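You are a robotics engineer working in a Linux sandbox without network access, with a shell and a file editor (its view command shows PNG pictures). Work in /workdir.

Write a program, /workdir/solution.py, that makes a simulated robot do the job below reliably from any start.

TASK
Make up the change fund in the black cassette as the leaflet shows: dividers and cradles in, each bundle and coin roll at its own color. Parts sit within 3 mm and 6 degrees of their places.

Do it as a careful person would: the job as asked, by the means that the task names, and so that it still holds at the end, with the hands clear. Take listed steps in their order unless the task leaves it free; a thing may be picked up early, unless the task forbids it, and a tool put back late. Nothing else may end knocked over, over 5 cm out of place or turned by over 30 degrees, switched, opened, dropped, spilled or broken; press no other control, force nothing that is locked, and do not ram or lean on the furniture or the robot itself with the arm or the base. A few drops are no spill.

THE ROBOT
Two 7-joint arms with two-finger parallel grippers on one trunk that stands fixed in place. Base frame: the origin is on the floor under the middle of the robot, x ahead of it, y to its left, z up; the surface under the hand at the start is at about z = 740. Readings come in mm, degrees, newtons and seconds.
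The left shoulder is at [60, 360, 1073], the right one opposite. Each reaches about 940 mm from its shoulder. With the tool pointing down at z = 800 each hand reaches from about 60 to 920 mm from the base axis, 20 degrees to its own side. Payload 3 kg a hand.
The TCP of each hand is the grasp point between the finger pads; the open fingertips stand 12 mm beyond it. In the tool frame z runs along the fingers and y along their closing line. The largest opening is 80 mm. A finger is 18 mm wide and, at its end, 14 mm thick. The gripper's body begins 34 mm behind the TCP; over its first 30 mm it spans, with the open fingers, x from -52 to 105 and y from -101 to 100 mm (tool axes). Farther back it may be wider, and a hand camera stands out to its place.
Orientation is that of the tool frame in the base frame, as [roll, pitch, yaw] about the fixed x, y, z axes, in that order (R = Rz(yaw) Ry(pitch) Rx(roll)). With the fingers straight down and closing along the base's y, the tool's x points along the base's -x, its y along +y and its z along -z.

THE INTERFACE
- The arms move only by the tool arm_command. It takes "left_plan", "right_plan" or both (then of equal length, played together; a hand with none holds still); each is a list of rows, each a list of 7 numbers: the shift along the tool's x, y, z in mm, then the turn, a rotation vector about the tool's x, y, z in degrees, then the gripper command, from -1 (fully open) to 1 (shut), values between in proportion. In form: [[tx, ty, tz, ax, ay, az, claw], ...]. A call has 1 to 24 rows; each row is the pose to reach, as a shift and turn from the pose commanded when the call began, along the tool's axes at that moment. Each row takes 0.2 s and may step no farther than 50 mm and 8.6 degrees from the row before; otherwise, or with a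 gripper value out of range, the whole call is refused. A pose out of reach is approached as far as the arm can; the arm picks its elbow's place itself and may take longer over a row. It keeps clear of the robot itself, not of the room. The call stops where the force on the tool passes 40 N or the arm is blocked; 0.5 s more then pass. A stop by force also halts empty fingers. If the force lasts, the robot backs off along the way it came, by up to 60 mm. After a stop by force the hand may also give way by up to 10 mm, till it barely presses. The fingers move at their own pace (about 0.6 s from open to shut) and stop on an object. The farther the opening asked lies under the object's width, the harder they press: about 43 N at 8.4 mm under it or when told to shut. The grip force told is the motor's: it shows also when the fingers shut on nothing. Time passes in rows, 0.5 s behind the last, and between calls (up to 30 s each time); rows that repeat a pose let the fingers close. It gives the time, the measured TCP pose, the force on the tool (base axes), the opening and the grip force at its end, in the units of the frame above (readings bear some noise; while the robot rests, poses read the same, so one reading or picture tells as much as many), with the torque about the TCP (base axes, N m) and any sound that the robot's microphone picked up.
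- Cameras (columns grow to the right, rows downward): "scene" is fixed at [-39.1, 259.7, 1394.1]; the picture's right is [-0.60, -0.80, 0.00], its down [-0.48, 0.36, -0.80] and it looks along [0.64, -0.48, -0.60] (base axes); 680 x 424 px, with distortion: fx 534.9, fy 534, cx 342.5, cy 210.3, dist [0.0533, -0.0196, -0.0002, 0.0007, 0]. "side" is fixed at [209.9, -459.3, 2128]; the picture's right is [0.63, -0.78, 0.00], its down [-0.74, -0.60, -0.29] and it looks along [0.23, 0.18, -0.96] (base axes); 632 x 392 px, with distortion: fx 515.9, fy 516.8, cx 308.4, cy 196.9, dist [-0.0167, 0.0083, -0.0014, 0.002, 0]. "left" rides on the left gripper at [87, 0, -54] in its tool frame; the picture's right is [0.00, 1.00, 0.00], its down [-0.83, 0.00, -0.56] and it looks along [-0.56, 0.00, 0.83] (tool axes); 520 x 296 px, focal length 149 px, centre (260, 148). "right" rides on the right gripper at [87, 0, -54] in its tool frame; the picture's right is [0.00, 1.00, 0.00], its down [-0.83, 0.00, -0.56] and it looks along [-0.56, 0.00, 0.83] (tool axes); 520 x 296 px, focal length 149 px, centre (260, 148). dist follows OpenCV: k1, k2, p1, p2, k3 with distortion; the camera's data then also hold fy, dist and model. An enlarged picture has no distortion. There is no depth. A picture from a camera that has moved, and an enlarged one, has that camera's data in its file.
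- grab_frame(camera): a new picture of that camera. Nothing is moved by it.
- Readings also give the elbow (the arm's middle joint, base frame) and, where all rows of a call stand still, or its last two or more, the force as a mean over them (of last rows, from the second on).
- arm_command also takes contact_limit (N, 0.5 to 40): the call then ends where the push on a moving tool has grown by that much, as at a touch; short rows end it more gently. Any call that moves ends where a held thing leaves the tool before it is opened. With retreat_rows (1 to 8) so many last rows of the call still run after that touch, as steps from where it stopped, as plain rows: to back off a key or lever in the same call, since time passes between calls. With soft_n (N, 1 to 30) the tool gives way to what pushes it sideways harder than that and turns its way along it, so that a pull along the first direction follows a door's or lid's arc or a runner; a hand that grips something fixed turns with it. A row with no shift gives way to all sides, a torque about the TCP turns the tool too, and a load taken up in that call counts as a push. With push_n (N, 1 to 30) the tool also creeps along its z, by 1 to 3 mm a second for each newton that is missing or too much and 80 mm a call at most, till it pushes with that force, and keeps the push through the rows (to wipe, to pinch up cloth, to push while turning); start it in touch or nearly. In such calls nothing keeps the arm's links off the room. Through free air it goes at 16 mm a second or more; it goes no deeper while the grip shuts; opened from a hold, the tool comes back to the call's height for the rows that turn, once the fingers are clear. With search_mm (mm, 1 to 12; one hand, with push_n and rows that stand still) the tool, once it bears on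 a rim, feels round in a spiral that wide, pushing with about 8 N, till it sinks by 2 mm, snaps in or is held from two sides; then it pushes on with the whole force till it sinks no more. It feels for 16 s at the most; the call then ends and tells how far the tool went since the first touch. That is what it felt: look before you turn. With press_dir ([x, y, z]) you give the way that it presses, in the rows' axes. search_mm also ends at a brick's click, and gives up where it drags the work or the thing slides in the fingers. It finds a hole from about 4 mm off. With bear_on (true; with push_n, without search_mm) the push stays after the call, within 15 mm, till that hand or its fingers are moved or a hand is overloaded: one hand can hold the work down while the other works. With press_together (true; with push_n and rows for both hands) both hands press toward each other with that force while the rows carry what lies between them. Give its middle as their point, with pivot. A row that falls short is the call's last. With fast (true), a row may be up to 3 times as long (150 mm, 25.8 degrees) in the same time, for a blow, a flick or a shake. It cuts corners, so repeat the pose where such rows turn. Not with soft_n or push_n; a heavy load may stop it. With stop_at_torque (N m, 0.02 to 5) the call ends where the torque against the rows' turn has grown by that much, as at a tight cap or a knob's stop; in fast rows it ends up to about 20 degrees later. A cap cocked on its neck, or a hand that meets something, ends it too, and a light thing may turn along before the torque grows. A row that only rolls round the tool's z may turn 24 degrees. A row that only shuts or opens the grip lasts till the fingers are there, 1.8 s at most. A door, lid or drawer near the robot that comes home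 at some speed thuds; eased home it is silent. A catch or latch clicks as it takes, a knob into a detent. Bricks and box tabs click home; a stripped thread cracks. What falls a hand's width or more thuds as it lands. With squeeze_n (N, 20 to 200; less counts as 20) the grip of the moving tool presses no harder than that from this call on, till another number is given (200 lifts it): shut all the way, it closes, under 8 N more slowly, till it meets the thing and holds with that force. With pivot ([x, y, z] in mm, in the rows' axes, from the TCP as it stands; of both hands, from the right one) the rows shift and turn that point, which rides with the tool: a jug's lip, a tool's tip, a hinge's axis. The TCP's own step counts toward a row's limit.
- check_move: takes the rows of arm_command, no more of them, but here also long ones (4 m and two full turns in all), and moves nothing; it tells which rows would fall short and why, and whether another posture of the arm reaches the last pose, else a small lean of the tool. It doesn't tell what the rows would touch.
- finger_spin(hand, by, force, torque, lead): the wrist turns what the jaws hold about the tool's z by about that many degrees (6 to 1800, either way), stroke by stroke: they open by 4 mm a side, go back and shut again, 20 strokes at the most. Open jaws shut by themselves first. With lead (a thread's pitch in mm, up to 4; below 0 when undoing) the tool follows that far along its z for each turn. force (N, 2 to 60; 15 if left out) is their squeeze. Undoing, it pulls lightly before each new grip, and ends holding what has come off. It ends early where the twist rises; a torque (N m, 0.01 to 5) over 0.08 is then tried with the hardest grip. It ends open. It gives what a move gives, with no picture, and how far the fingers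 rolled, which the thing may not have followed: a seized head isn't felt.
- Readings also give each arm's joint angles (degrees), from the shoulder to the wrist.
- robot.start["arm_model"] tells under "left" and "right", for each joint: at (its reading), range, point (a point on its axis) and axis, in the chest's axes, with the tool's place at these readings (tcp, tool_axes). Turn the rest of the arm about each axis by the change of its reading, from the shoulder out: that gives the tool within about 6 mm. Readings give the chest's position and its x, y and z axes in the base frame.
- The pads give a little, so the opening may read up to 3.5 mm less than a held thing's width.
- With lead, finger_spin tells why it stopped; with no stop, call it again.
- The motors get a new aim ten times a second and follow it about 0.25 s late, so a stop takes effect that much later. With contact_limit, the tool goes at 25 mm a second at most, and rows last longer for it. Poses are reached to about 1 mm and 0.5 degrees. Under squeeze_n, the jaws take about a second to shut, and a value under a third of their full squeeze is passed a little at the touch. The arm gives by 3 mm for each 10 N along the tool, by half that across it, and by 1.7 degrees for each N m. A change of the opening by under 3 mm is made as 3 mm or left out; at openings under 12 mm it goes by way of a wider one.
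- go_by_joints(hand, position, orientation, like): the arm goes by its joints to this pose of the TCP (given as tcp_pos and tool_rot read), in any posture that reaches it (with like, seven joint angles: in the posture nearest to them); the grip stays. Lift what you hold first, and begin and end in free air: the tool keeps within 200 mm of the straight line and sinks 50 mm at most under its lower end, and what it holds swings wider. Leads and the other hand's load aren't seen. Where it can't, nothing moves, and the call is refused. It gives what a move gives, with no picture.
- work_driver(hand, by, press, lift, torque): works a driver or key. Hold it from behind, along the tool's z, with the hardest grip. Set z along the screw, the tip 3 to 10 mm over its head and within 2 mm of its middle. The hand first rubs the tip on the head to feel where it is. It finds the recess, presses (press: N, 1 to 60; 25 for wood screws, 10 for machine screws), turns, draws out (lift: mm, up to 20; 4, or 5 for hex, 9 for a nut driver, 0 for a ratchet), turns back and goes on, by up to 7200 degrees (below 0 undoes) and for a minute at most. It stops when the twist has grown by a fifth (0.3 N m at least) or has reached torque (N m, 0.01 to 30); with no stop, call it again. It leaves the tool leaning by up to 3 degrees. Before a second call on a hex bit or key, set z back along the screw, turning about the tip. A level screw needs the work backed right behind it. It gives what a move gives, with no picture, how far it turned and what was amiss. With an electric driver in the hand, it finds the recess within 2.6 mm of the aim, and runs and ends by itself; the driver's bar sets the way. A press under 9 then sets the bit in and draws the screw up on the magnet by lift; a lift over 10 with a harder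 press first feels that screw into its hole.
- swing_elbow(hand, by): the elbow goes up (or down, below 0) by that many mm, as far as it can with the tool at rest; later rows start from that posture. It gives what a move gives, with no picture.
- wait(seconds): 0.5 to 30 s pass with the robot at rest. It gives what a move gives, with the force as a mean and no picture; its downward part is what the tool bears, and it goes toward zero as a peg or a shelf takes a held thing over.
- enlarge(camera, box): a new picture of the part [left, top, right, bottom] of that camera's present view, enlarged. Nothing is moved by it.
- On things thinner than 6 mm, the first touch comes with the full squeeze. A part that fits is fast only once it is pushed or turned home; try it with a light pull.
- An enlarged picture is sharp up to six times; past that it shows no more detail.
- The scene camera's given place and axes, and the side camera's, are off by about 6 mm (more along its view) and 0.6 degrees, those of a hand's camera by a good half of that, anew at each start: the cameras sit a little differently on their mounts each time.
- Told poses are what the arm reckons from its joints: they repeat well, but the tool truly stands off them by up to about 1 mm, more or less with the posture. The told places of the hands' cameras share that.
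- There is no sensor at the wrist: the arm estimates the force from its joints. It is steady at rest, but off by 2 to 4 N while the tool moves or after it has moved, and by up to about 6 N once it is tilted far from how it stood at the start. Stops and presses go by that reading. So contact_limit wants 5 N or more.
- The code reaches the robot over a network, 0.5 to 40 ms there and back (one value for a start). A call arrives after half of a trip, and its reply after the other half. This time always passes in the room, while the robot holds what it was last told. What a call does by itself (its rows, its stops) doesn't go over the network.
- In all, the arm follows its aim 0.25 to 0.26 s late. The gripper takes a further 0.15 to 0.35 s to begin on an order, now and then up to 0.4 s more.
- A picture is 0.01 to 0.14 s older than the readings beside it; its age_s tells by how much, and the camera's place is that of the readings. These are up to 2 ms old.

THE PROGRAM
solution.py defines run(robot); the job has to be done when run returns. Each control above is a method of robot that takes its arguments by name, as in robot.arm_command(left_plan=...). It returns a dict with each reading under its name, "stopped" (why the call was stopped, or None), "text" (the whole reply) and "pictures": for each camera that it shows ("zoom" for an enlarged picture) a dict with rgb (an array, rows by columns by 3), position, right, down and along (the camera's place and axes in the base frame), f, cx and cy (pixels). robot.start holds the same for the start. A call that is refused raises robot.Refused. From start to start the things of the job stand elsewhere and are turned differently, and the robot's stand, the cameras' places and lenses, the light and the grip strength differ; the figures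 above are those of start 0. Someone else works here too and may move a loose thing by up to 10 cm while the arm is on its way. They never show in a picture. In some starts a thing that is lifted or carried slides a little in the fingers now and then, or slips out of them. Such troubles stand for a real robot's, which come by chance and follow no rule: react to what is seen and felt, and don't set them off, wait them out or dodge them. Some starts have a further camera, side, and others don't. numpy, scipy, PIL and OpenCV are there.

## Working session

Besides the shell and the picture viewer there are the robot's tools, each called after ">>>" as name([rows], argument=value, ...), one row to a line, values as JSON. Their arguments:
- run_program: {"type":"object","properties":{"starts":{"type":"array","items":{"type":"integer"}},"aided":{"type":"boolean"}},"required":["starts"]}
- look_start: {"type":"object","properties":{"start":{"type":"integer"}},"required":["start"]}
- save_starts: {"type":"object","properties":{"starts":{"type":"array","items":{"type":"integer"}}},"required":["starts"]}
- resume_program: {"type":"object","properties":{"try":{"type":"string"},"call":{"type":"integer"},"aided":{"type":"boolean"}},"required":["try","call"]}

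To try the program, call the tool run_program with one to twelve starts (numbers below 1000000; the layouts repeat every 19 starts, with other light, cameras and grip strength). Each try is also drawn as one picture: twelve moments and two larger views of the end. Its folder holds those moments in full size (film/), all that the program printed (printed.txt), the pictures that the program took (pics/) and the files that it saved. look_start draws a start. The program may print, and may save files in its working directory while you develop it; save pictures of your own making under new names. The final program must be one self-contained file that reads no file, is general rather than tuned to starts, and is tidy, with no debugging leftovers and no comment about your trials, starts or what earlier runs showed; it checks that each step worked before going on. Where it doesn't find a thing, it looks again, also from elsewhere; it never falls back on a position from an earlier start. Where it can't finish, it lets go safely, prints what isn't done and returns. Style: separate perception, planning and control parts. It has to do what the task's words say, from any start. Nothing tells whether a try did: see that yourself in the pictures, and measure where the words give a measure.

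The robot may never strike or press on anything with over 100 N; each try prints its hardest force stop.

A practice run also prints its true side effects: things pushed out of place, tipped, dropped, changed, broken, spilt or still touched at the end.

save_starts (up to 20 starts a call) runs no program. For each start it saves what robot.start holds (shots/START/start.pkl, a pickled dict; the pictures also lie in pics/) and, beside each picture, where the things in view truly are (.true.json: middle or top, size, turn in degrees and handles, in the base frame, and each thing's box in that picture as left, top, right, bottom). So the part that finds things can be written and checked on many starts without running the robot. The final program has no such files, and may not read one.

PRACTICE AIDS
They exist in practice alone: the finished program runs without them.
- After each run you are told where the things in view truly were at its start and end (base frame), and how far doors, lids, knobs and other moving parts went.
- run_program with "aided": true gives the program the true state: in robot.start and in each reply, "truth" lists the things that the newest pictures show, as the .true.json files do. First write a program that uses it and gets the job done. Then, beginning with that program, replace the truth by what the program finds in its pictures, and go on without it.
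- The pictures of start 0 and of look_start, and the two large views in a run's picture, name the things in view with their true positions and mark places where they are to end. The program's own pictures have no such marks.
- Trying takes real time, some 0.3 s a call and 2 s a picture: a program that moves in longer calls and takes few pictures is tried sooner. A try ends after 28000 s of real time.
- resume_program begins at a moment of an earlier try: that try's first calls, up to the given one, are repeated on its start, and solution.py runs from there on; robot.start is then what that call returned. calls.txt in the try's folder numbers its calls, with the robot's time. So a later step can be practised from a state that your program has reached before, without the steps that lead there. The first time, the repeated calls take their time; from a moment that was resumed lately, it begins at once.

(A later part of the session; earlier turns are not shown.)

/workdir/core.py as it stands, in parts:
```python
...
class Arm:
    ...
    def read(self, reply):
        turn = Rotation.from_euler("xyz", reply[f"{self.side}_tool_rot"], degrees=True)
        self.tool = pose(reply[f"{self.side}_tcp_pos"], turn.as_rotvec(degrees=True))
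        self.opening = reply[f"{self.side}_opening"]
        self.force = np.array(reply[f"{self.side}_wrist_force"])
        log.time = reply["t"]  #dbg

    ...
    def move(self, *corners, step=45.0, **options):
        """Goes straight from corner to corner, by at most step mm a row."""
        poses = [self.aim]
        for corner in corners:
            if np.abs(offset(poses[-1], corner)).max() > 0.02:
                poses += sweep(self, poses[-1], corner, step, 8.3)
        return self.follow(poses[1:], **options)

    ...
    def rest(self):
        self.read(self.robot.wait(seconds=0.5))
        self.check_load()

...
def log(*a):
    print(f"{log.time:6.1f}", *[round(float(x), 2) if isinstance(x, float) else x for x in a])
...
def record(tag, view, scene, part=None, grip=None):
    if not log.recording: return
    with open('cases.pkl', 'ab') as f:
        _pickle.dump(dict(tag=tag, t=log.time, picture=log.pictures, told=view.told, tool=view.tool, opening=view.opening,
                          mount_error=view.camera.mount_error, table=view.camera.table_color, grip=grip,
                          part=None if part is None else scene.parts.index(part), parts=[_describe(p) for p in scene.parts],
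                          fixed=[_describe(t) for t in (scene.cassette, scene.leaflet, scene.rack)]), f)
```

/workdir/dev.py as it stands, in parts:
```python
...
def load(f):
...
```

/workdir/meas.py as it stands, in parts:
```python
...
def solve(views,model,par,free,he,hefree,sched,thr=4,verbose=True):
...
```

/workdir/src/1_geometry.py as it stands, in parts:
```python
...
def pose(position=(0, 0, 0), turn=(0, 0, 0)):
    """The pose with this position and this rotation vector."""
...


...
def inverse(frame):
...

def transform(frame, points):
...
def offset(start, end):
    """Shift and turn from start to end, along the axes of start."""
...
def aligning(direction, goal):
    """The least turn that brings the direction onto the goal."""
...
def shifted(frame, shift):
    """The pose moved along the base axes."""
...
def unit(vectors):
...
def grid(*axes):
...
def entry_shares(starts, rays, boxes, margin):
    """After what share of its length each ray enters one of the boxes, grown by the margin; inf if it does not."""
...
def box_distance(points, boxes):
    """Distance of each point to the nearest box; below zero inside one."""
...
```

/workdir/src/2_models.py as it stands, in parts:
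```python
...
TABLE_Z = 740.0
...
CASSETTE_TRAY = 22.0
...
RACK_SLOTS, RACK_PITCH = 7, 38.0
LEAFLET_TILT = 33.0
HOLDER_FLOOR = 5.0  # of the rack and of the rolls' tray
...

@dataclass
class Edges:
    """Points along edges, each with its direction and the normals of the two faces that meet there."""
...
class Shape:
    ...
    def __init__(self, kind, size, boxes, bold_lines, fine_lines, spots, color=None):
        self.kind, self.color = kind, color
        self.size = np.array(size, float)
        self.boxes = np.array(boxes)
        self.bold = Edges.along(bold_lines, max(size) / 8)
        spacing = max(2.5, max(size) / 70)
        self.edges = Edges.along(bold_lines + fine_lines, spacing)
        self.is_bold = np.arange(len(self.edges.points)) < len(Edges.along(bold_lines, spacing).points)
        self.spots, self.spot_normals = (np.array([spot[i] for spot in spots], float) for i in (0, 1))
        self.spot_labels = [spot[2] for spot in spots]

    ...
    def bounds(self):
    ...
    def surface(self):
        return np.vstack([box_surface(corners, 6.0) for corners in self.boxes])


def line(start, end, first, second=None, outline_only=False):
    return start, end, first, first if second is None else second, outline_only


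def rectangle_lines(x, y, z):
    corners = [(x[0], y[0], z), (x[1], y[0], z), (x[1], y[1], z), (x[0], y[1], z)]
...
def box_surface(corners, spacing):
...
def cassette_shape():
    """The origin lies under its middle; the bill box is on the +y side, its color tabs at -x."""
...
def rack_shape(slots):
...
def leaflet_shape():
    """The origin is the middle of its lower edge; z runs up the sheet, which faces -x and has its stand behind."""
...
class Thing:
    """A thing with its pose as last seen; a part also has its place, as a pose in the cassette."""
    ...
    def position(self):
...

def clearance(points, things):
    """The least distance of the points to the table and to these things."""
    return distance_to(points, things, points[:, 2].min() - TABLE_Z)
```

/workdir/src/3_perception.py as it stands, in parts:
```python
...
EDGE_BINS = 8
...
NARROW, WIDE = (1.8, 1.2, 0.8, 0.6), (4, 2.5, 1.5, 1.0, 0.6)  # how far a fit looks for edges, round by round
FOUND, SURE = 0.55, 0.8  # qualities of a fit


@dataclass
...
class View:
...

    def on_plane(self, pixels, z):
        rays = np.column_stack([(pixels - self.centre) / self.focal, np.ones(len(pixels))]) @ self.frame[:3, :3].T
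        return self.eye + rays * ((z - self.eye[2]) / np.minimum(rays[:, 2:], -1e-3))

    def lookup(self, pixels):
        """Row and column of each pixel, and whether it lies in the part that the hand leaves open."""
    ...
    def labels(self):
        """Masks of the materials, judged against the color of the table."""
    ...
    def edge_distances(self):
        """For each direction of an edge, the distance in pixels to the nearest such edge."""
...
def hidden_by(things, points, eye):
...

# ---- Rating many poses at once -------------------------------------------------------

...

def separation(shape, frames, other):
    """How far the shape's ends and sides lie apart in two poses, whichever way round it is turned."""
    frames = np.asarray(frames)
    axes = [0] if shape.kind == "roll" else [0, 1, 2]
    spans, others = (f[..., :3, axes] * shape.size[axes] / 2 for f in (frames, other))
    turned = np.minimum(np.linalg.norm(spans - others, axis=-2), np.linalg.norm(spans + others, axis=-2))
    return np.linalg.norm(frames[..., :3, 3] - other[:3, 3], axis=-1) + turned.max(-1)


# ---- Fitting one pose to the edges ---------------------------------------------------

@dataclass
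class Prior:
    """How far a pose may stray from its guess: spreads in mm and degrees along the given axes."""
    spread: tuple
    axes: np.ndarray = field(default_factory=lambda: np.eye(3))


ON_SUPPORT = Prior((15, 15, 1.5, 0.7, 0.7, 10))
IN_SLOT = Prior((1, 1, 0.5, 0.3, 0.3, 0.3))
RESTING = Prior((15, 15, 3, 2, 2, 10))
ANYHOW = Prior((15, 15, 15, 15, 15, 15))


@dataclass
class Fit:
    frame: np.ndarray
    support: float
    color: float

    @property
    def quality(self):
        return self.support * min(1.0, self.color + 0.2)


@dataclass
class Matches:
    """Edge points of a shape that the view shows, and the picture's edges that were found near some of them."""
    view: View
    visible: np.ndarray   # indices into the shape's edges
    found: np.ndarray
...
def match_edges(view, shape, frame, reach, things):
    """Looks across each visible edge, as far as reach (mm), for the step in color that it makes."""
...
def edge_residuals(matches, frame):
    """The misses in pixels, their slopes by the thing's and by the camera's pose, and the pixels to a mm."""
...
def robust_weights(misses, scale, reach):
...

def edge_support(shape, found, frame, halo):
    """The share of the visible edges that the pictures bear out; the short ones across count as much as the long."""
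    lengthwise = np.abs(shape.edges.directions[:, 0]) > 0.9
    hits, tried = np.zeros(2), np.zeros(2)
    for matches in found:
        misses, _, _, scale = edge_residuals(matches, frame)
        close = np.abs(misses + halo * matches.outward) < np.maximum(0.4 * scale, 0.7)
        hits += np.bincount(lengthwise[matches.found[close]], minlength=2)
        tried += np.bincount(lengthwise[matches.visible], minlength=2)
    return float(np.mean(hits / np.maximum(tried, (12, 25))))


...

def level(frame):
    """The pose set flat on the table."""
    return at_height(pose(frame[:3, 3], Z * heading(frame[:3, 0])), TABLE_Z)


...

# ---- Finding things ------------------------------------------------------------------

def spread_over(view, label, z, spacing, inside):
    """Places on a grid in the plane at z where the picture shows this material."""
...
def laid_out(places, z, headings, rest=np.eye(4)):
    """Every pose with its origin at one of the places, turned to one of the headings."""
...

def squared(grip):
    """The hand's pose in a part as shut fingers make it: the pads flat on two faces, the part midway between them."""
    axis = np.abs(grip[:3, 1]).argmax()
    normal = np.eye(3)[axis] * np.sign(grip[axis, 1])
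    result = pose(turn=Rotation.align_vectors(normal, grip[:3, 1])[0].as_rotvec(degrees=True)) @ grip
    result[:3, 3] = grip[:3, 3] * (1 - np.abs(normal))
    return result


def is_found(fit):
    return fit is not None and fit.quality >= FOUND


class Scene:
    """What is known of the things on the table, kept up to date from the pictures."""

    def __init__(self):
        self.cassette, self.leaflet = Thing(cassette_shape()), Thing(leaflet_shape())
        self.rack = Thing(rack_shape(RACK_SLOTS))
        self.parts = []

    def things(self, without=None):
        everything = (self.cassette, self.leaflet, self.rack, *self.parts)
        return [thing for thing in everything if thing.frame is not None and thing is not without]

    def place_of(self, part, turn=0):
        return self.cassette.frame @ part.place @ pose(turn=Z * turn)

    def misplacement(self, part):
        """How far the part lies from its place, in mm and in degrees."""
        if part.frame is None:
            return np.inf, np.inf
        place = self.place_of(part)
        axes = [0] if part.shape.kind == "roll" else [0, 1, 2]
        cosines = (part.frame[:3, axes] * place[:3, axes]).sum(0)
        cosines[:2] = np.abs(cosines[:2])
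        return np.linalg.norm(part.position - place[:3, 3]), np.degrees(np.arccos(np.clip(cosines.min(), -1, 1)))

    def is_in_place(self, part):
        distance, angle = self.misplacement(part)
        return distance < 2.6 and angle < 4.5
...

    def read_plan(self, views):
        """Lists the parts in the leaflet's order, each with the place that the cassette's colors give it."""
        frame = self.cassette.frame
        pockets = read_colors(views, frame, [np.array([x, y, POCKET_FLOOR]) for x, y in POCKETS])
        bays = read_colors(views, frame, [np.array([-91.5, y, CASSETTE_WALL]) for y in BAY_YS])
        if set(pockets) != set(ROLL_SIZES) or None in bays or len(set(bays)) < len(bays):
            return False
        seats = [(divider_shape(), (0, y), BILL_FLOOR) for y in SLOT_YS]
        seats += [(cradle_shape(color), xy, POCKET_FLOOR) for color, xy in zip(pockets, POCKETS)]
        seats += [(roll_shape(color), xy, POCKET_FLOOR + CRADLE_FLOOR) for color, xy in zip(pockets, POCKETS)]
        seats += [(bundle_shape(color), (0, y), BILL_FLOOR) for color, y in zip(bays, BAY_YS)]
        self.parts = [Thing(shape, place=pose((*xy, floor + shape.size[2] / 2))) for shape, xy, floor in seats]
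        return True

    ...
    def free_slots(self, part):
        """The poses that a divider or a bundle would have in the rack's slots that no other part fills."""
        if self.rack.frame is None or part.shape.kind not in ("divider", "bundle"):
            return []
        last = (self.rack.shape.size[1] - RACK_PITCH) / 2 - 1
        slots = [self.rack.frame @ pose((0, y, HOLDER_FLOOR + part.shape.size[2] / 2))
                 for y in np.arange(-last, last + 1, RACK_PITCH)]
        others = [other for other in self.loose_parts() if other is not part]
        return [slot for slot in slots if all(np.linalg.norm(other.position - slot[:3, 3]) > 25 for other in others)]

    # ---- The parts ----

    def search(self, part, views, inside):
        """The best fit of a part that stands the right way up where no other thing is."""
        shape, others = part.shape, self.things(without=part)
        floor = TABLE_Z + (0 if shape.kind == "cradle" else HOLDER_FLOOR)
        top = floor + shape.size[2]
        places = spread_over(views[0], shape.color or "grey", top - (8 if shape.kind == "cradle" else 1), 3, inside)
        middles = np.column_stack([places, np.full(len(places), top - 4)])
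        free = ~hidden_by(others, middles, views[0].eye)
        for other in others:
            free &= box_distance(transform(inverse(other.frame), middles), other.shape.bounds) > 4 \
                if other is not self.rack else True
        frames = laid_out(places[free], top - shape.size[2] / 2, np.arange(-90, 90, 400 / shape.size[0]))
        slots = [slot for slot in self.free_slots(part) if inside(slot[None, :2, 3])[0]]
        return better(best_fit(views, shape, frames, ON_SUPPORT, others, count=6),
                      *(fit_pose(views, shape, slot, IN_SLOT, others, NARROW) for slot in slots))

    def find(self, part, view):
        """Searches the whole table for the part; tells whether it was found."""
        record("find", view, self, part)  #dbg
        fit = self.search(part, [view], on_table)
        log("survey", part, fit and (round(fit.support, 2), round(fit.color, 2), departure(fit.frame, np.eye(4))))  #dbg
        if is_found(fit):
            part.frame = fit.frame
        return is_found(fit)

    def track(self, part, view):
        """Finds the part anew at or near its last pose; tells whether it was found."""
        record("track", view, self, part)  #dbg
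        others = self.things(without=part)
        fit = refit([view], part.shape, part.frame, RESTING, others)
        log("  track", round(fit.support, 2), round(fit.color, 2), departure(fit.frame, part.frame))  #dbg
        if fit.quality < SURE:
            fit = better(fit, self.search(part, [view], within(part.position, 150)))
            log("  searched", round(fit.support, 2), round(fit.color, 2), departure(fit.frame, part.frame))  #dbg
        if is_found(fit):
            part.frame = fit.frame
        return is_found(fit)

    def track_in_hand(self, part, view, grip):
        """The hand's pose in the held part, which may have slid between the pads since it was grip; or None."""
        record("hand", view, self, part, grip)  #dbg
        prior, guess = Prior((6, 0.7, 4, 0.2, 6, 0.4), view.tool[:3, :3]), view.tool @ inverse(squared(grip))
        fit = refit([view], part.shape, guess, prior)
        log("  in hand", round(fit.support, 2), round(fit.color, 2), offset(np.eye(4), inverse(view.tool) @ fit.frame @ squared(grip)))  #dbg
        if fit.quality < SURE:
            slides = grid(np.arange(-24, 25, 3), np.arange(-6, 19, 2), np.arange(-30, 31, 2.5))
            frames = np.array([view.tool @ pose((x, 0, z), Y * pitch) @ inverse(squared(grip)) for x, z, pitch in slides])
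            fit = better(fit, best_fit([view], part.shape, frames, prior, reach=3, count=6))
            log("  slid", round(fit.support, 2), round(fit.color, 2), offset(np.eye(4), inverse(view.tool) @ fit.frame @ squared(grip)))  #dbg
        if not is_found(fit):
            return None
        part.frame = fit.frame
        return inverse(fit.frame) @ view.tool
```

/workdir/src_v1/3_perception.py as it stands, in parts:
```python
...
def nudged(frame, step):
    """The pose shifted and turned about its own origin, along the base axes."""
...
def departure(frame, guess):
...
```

```bash
cd /workdir && python3 - <<'E'
import pickle,numpy as np
s=pickle.load(open('shots/0/start.pkl','rb'))
print(s['arm_model']['left']); print(s['arm_model']['right']['axis'])
E
python3 - <<'E'
p='/workdir/src/3_perception.py'; s=open(p).read()
head=s[:s.index('# ---- Rating many poses at once')]
head=head.replace('''    def on_plane(self, pixels, z):
        rays = np.column_stack([(pixels - self.centre) / self.focal, np.ones(len(pixels))]) @ self.frame[:3, :3].T
        return''','''    def rays(self, pixels):
        return np.column_stack([(pixels - self.centre) / self.focal, np.ones(len(pixels))]) @ self.frame[:3, :3].T

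    def on_plane(self, pixels, z):
        rays = self.rays(pixels)
        return''')
matching=s[s.index('@dataclass\nclass Matches:'):s.index('def edge_support(')]
calib=s[s.index('def level(frame):'):s.index('# ---- Finding things')]
new=head+'''def free_depths(view, things, shape):
    """For each pixel, how far the view is free of these things; zero where it shows one that looks like the shape."""
    columns, rows = np.meshgrid(*(np.arange(0, length, 3) + 1 for length in view.extent))
    rays = view.rays(np.column_stack([columns.ravel(), rows.ravel()]))
    depths, alike = np.full(len(rays), np.inf), np.zeros(len(rays), bool)
    for thing in things:
        back = inverse(thing.frame)
        eye, local = transform(back, view.eye), rays @ back[:3, :3].T
        met = np.flatnonzero(entry_shares(eye, local, thing.shape.bounds, 0) < depths)
        own = entry_shares(eye, local[met], thing.shape.boxes, -0.3)
        alike[met[own < depths[met]]] = thing.shape.look == shape.look
        depths[met] = np.minimum(depths[met], own)
    return np.where(alike, 0, depths).reshape(rows.shape).repeat(3, 0).repeat(3, 1)


# ---- Matching a model's edges with a picture's ---------------------------------------

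'''+matching+'''def separation(shape, frames, other):
    """How far the shape's ends and sides lie apart in two poses, whichever way round it is turned."""
    frames = np.asarray(frames)
    axes = [0] if shape.kind == "roll" else [0, 1, 2]
    spans, others = (f[..., :3, axes] * shape.size[axes] / 2 for f in (frames, other))
    turned = np.minimum(np.linalg.norm(spans - others, axis=-2), np.linalg.norm(spans + others, axis=-2))
    return np.linalg.norm(frames[..., :3, 3] - other[:3, 3], axis=-1) + turned.max(-1)


@dataclass
class Prior:
    """How far a pose may stray from its guess: spreads in mm and degrees along the given axes."""
    spread: tuple
    axes: np.ndarray = field(default_factory=lambda: np.eye(3))


ON_SUPPORT = Prior((15, 15, 1.5, 0.7, 0.7, 10))
IN_SLOT = Prior((1, 1, 0.5, 0.3, 0.3, 0.3))
RESTING = Prior((15, 15, 2, 2, 2, 10))
ANYHOW = Prior((15, 15, 15, 15, 15, 15))


@dataclass
class Fit:
    frame: np.ndarray
    support: float
    color: float

    @property
    def quality(self):
        return self.support * min(1.0, self.color + 0.2)


def better(*fits):
    return max((fit for fit in fits if fit), key=lambda fit: fit.quality, default=None)


def is_found(fit):
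    return fit is not None and fit.quality >= FOUND


class Matcher:
    """Rates and refines poses of one shape by some views, with other things standing about."""

    def __init__(self, views, shape, things=()):
        self.views, self.shape, self.things = views, shape, things
        self.depths = [free_depths(view, things, shape) for view in views]

    # ---- Many poses at once ----

    def sights(self, frames, points):
        """For each view: the poses and the points in its axes, its eye in the shape's, the pixels, and which show."""
        for view, depths in zip(self.views, self.depths):
            local = (inverse(view.frame) @ frames).astype(np.float32)
            placed = points.astype(np.float32) @ local[:, :3, :3].transpose(0, 2, 1) + local[:, None, :3, 3]
            eyes = -np.einsum("kji,kj->ki", local[:, :3, :3], local[:, :3, 3])
            rows, columns, seen = view.lookup(view.pixels(placed))
            yield view, local, placed, eyes, (rows, columns), seen & (placed[..., 2] < depths[rows, columns] + 4)

    def color_agreement(self, frames):
        """For each pose, the share of the shape's surface that shows its own material."""
        shape, agreed, shown, facing_most = self.shape, 0, 0, 1e-6
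        for view, _, _, eyes, (rows, columns), seen in self.sights(frames, shape.spots):
            facing = np.maximum((unit(eyes[:, None] - shape.spots) * shape.spot_normals).sum(2) - 0.15, 0)
            agrees = [view.labels[label][rows[:, i], columns[:, i]] for i, label in enumerate(shape.spot_labels)]
            agreed += (np.stack(agrees, 1) * facing * seen).sum(1)
            shown += (facing * seen).sum(1)
            facing_most += facing.sum(1)
        return agreed / np.maximum(shown, 0.35 * facing_most)

    def edge_agreement(self, frames, reach):
        """For each pose, how near the shape's bold edges come to edges of the pictures; reach is in mm."""
        edges, near, shown, facing_most = self.shape.bold, 0, 0, 1e-6
        for view, local, placed, eyes, (rows, columns), seen in self.sights(frames, edges.points):
            along = edges.directions.astype(np.float32) @ local[:, :3, :3].transpose(0, 2, 1)
            slope = along[..., :2] * placed[..., 2:] - placed[..., :2] * along[..., 2:]
            bins = np.rint(np.arctan2(slope[..., 1], slope[..., 0]) / np.pi * EDGE_BINS).astype(np.int32) % EDGE_BINS
            facing = edges.facing(eyes)
            radius = np.maximum(reach * view.focal / np.maximum(placed[..., 2], 1.0), 2.0)
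            near += (np.maximum(1 - view.edge_distances[bins, rows, columns] / radius, 0) * facing * seen).sum(1)
            shown += (facing * seen).sum(1)
            facing_most += facing.sum(1)
        return near / np.maximum(shown, 0.45 * facing_most)

    def most_promising(self, frames, reach, count):
        """The poses that suit the pictures best, no two of them alike."""
        def in_batches(rate, *arguments):
            return np.concatenate([rate(frames[i:i + 3000], *arguments) for i in range(0, len(frames), 3000)])

        colors = in_batches(self.color_agreement) if len(frames) else np.zeros(1)
        keep = np.flatnonzero(colors >= max(0.6 * colors.max(), 0.2))
        keep = keep[np.argsort(-colors[keep], kind="stable")[:60000]]
        if not len(keep):
            return []
        frames, chosen = frames[keep], []
        scores = in_batches(self.edge_agreement, reach) * (0.5 + colors[keep])
        while len(chosen) < count and scores.max() > 0:
            chosen.append(frames[scores.argmax()])
            scores[separation(self.shape, frames, chosen[-1]) < 1.2 * reach] = 0
        return chosen

    # ---- One pose ----

    def support(self, found, frame, halo):
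        """The share of the visible edges that the pictures bear out; the short ones count as much as the long."""
        lengthwise = np.abs(self.shape.edges.directions[:, 0]) > 0.9
        hits, tried = np.zeros(2), np.zeros(2)
        for matches in found:
            misses, _, _, scale = edge_residuals(matches, frame)
            close = np.abs(misses + halo * matches.outward) < np.maximum(0.4 * scale, 0.7)
            hits += np.bincount(lengthwise[matches.found[close]], minlength=2)
            tried += np.bincount(lengthwise[matches.visible], minlength=2)
        return float(np.mean(hits / np.maximum(tried, (12, 25))))

    def fit(self, guess, prior, reaches):
        """Moves the guess till the shape's edges lie on those of the pictures."""
        axes = np.eye(7)
        axes[:6, :6] = np.kron(np.eye(2), prior.axes)
        stiffness = axes @ np.diag(1 / np.square((*prior.spread, 0.35))) @ axes.T
        frame, halo = guess, 0.0  # the halo is how many pixels wider than it is the outline shows
        for reach in reaches:
            found = [match_edges(view, self.shape, frame, reach, self.things) for view in self.views]
            for _ in range(2):
                normal, pull = stiffness.copy(), stiffness @ np.append(departure(frame, guess), halo)
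                for matches in found:
                    misses, slopes, _, scale = edge_residuals(matches, frame)
                    misses, slopes = misses + halo * matches.outward, np.column_stack([slopes, matches.outward])
                    weights = robust_weights(misses, scale, reach) / max(1.0, reach) ** 2
                    normal += slopes.T @ (slopes * weights[:, None])
                    pull += slopes.T @ (misses * weights)
                step = -np.linalg.solve(normal, pull)
                frame, halo = nudged(frame, step), np.clip(halo + step[6], -0.4, 0.4)
        return Fit(frame, self.support(found, frame, halo), self.color_agreement(frame[None])[0])

    def fits(self, guesses, prior):
        return [self.fit(guess, prior, reaches) for guess in guesses for reaches in (NARROW, WIDE)]

    def refit(self, guess, prior):
        """The best fit near the guess; a long part also gets tries farther along itself."""
        fit = better(*self.fits([guess], prior))
        if fit.quality < 0.92:
            rival = better(*(self.fit(fit.frame @ pose(X * x), prior, NARROW) for x in (-9, -6, -3, 3, 6, 9)))
            fit = rival if rival.quality > fit.quality + 0.03 else fit
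        return fit

    def best_fit(self, frames, prior, reach, count):
        """The best of the fits that begin at the most promising of these poses and run into nothing; or None."""
        fit = better(*filter(self.has_room, self.fits(self.most_promising(frames, reach, count), prior)))
        return fit and better(fit, *filter(self.has_room, [self.refit(fit.frame, prior)]))

    def has_room(self, fit):
        solids = [thing for thing in self.things if thing.shape.kind != "rack"]
        core = transform(fit.frame, self.shape.core)
        return core[:, 2].min() > TABLE_Z - 12 and (distance_inside(core, solids) > 0).mean() < 0.08

    # ---- A pose of any kind ----

    def hull(self, middle, radius):
        """The places around the middle that all views allow for the shape's material, and some show it at."""
        reach = np.arange(-radius, radius, 5.0)
        cells = grid(middle[0] + reach, middle[1] + reach, np.arange(TABLE_Z + 5, TABLE_Z + 115, 5))
        shown, denied = 0, 0
        for view, _, _, _, pixels, seen in self.sights(np.eye(4)[None], cells):
            material = cv2.dilate(view.labels[self.shape.look].astype(np.uint8), np.ones((3, 3)))[pixels] > 0
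            shown, denied = shown + (seen & material)[0], denied + (seen & ~material)[0]
        return cells[(shown >= min(2, len(self.views))) & (denied == 0)]

    def explore(self, middle, radius):
        """The best fit of the shape lying anyhow around the middle, bred from random poses; or None."""
        cells, chance = self.hull(middle, radius), np.random.default_rng(0)
        if not len(cells):
            return None
        frames = tumbled(cells[chance.integers(len(cells), size=60000)], chance)
        for reach in (14, 11, 8, 6, 4.5):
            leaders = self.most_promising(over_table(self.shape, frames), reach, 30)
            if not leaders:
                return None
            frames = np.concatenate([leaders, jolted(self.shape, np.repeat(leaders, 400, 0), 0.6 * reach, chance)])
        fit = self.best_fit(over_table(self.shape, frames), ANYHOW, 3.5, 8)
        return fit and better(fit, *filter(self.has_room, self.fits(turned_over(fit.frame), ANYHOW)))


def tumbled(places, chance):
    """Random poses at these places, most of them flat on one side as things come to rest."""
    count = len(places)
    roll = 90 * chance.integers(4, size=count) + chance.uniform(-45, 45, count) * (chance.random(count) < 0.5)
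    pitch = chance.normal(0, 1, count) * chance.choice((0, 8, 35), count, p=(0.5, 0.35, 0.15))
    frames = np.tile(np.eye(4), (count, 1, 1))
    angles = np.column_stack([roll, pitch, chance.uniform(0, 360, count)])
    frames[:, :3, :3] = Rotation.from_euler("xyz", angles, degrees=True).as_matrix()
    frames[:, :3, 3] = places + chance.normal(0, 2, (count, 3))
    return frames


def jolted(shape, frames, size, chance):
    """The poses, each changed at random by about this many mm in some of the ways that it can move."""
    count = len(frames)
    spreads = np.append(np.ones(3), np.degrees(2 / shape.size[[2, 0, 0]])) * (1.5, 1, 1, 1, 1, 1) * size
    steps = chance.normal(0, spreads, (count, 6)) * (chance.random((count, 6)) < 0.5)
    steps[:, 3] += 90 * chance.choice(4, count, p=(0.85, 0.05, 0.05, 0.05))
    changes = np.tile(np.eye(4), (count, 1, 1))
    changes[:, :3, :3], changes[:, :3, 3] = Rotation.from_rotvec(steps[:, 3:], degrees=True).as_matrix(), steps[:, :3]
    return frames @ changes


def over_table(shape, frames):
    """Those of the poses in which the shape does not sink into the table."""
    spans = np.abs(frames[:, 2, :3]) * shape.size / 2
    drop = spans[:, 0] + (np.hypot(spans[:, 1], spans[:, 2]) if shape.kind == "roll" else spans[:, 1] + spans[:, 2])
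    return frames[frames[:, 2, 3] - drop > TABLE_Z - 4]


def turned_over(frame):
    """Poses that are easily taken for this one: with top and bottom changed, their middles a little apart."""
    return [frame @ pose(Z * z, X * 180) for z in (-2, 0, 2)]


def righted(shape, frame):
    """The same pose, told with the top upward as far as the shape is the same all round."""
    if shape.kind == "roll":
        up = frame[2, :3]
        return frame @ pose(turn=X * np.degrees(np.arctan2(-up[1], up[2])))
    return frame @ pose(turn=X * 180) if shape.kind == "bundle" and frame[2, 2] < -0.2 else frame


'''+calib+s[s.index('# ---- Finding things'):s.index('def squared(')]+'''def squared(grip):
    """The hand's pose in a part as shut fingers make it: the pads flat on two faces, the part midway between them."""
    axis = np.abs(grip[:3, 1]).argmax()
    normal = np.eye(3)[axis] * np.sign(grip[axis, 1])
    result = aligning(grip[:3, 1], normal) @ grip
    result[:3, 3] = grip[:3, 3] * (1 - np.abs(normal))
    return result


class Scene:
    """What is known of the things on the table, kept up to date from the pictures."""

    def __init__(self):
        self.cassette, self.leaflet = Thing(cassette_shape()), Thing(leaflet_shape())
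        self.rack = Thing(rack_shape(RACK_SLOTS))
        self.parts = []

    def things(self, without=None):
        everything = (self.cassette, self.leaflet, self.rack, *self.parts)
        return [thing for thing in everything if thing.frame is not None and thing is not without]

    def loose_parts(self):
        return [part for part in self.parts if part.frame is not None and not part.seated]

    def matcher(self, views, thing):
        return Matcher(views, thing.shape, self.things(without=thing))

    def place_of(self, part, turn=0):
        return self.cassette.frame @ part.place @ pose(turn=Z * turn)

    def misplacement(self, part, frame):
        """How far the part lies from its place in this pose, in mm and in degrees."""
        place = self.place_of(part)
        axes = [0] if part.shape.kind == "roll" else [0, 1, 2]
        cosines = (frame[:3, axes] * place[:3, axes]).sum(0)
        cosines[:2] = np.abs(cosines[:2])
        return np.linalg.norm((frame - place)[:3, 3]), np.degrees(np.arccos(np.clip(cosines.min(), -1, 1)))

    def is_in_place(self, part, frame):
        distance, angle = self.misplacement(part, frame)
        return distance < 2.7 and angle < 5

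    # ---- The fixed things ----

    def locate_cassette(self, view, inside):
        """The cassette's pose as this view shows it, or None."""
        matcher, prior = Matcher([view], self.cassette.shape), Prior((15, 15, 6, 0.7, 0.7, 10))
        places = spread_over(view, "dark", TABLE_Z + CASSETTE_TRAY, 8, inside)
        fit = matcher.best_fit(laid_out(places, TABLE_Z, np.arange(0, 360, 5)), prior, 10, 4)
        if fit is not None:  # a camera that sits nearer or farther than it is told shows it larger or smaller
            sight = unit(fit.frame[:3, 3] - view.eye)
            guesses = (shifted(level(fit.frame), sight * depth) for depth in range(-12, 13, 4))
            fit = better(fit, *(matcher.fit(guess, prior, (7, *WIDE)) for guess in guesses))
        log("  locate cassette", show(fit))  #dbg
        return fit.frame if is_found(fit) else None

    def track_cassette(self, views):
        """Finds the cassette anew at its last pose; tells whether it is there."""
        record("cassette", views, self)  #dbg
        fits = self.matcher(views, self.cassette).fits([level(self.cassette.frame)], Prior((10, 10, 1.5, 0.2, 0.2, 5)))
        fit = max(fits, key=lambda fit: fit.support)
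        log("  cassette", show(fit, self.cassette.frame))  #dbg
        if fit.support >= FOUND:
            self.move_cassette(fit.frame)
        return fit.support >= FOUND

    def move_cassette(self, frame):
        for part in self.parts:
            if part.seated:
                part.frame = frame @ inverse(self.cassette.frame) @ part.frame
        self.cassette.frame = frame

    def find_leaflet(self, views):
        places = self.cassette.position[:2] + grid(np.arange(120, 340, 8), np.arange(-300, 300, 10))
        frames = laid_out(places, TABLE_Z, np.arange(-30, 31, 3), pose(turn=Y * LEAFLET_TILT))
        fit = Matcher(views, self.leaflet.shape).best_fit(frames, Prior((20, 20, 2, 1, 2, 10)), 12, 4)
        log("leaflet", show(fit))  #dbg
        if is_found(fit):
            self.leaflet.frame = fit.frame

'''+s[s.index('    def read_plan('):s.index('    # ---- The parts ----')]+'''    # ---- The parts ----

    def search(self, part, view):
        """The best fit of a part that stands the right way up anywhere on the table; or None."""
        record("search", [view], self, part)  #dbg
        shape, matcher = part.shape, self.matcher([view], part)
        fits = [matcher.fit(slot, IN_SLOT, NARROW) for slot in self.free_slots(part)]
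        for floor in {"cradle": (0,), "roll": (HOLDER_FLOOR, 0)}.get(shape.kind, (HOLDER_FLOOR,)):
            top = TABLE_Z + floor + shape.size[2]
            places = spread_over(view, shape.look, top - (8 if shape.kind == "cradle" else 1), 3, on_table)
            middles = np.column_stack([places, np.full(len(places), top - 4)])
            free = ~hidden_by(matcher.things, middles, view.eye)
            frames = laid_out(places[free], top - shape.size[2] / 2, np.arange(-90, 90, 400 / shape.size[0]))
            fits.append(matcher.best_fit(frames, ON_SUPPORT, 5, 6))
        log("survey", part, show(better(*fits)))  #dbg
        return better(*fits)

    def track(self, part, views, prior=RESTING):
        """Finds the part anew at its last pose; tells whether it is there."""
        record("track", views, self, part)  #dbg
        matcher = self.matcher(views, part)
        fit = matcher.refit(part.frame, prior)
        log("  track", part, show(fit, part.frame))  #dbg
        if is_found(fit) and matcher.has_room(fit):
            part.frame = righted(part.shape, fit.frame)
            return True
        return False

    def review(self, views, middle, wanted):
        """Looks for the wanted part around the middle, and for any other there that is no longer as it was."""
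        record("review", views, self, wanted, middle)  #dbg
        near = [part for part in self.loose_parts()
                if np.linalg.norm((part.position - middle)[:2]) < 60 + part.shape.size[0] / 2 and not part.held]
        doubtful = {part: part.frame for part in near if not self.track(part, views, ANYHOW)}
        for part in doubtful:
            part.frame = None
        for part in dict.fromkeys([wanted, *doubtful]):
            if part.frame is None:
                matcher = self.matcher(views, part)
                fit = matcher.explore(middle, SEARCH_RADIUS)
                log("  explored", part, show(fit))  #dbg
                if part in doubtful:
                    fit = better(fit, matcher.refit(doubtful[part], ANYHOW))
                if is_found(fit):
                    part.frame = righted(part.shape, fit.frame)
                elif part is not wanted:
                    part.frame = doubtful[part]

    def track_in_hand(self, part, view, grip):
        """The hand's pose in the held part, which may have slid between the pads since it was grip; or None."""
        record("hand", [view], self, part, grip)  #dbg
        matcher, prior = Matcher([view], part.shape), Prior((6, 0.7, 4, 0.2, 6, 0.4), view.tool[:3, :3])
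        back = inverse(squared(grip))
        fit = matcher.refit(view.tool @ back, prior)
        log("  in hand", show(fit), offset(np.eye(4), inverse(view.tool) @ fit.frame @ squared(grip)))  #dbg
        if fit.quality < SURE:
            slides = grid(np.arange(-24, 25, 3), np.arange(-8, 19, 2), np.arange(-30, 31, 2.5))
            frames = np.array([view.tool @ pose((x, 0, z), Y * pitch) @ back for x, z, pitch in slides])
            fit = better(fit, matcher.best_fit(frames, prior, 3, 6))
            log("  slid", show(fit), offset(np.eye(4), inverse(view.tool) @ fit.frame @ squared(grip)))  #dbg
        if not is_found(fit):
            return None
        part.frame = fit.frame
        return inverse(fit.frame) @ view.tool
'''
new=new.replace('''FOUND, SURE = 0.55, 0.8  # qualities of a fit
''','''FOUND, SURE = 0.55, 0.8  # qualities of a fit
SEARCH_RADIUS = 170.0
''')
open(p,'w').write(new)

p='/workdir/src/2_models.py'; s=open(p).read()
s=s.replace('''        self.kind, self.color = kind, color
''','''        self.kind, self.color = kind, color
        self.look = color or ("grey" if kind == "divider" else kind)  # the material that gives it away
''')
s=s.replace('''        return np.vstack([box_surface(corners, 6.0) for corners in self.boxes])
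''','''        return np.vstack([box_surface(corners, 6.0) for corners in self.boxes])

    @cached_property
    def core(self):
        """Points well inside it."""
        points = self.bounds[0, 0] + np.ptp(self.bounds[0], axis=0) * grid(np.linspace(0.06, 0.94, 12), *[(0.3, 0.5, 0.7)] * 2)
        return points[box_distance(points, self.boxes) < 0]
''')
s=s.replace('''def clearance(''','''def distance_inside(points, things):
    """How deep each point lies in one of these things; below zero outside them all."""
    depths = [-box_distance(transform(inverse(thing.frame), points), thing.shape.boxes) for thing in things]
    return np.max([np.full(len(points), -1.0), *depths], 0)


def clearance(''')
open(p,'w').write(s)
E
```

```text
{'at': [25.87, 17.93, 3.83, 96.17, -1.3, 65.95, 30.08], 'range': [[-164.0, 164.0], [-99.0, 99.0], [-164.0, 164.0], [6.0, 174.0], [-164.0, 164.0], [-33.0, 179.0], [-209.0, 119.0]], 'point': [[60.0, 360.0, 0.0], [60.0, 360.0, 0.0], [147.5, 317.6, 300.7], [215.6, 278.4, 275.3], [549.2, 87.7, 194.1], [549.2, 87.7, 194.1], [625.3, 43.6, 87.1]], 'axis': [[0.0, 0.0, -1.0], [0.4363, 0.8998, 0.0], [-0.277, 0.1343, -0.9514], [0.4925, 0.8701, -0.0206], [-0.7905, 0.4571, 0.4077], [0.5006, 0.8657, 0.0001], [0.0001, -0.0002, 1.0]], 'slides': [False, False, False, False, False, False, False], 'tcp': [625.3, 43.7, -12.9], 'tool_axes': [[-1.0, -0.0006, 0.0001], [-0.0006, 1.0, 0.0002], [-0.0001, 0.0002, -1.0]]}
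[[0.0, 0.0, 1.0], [0.1597, 0.9872, 0.0], [-0.232, 0.0375, 0.972], [0.1476, 0.989, -0.003], [0.7145, -0.1087, -0.6911], [0.1513, 0.9885, 0.0009], [-0.0022, 0.0013, -1.0]]
```

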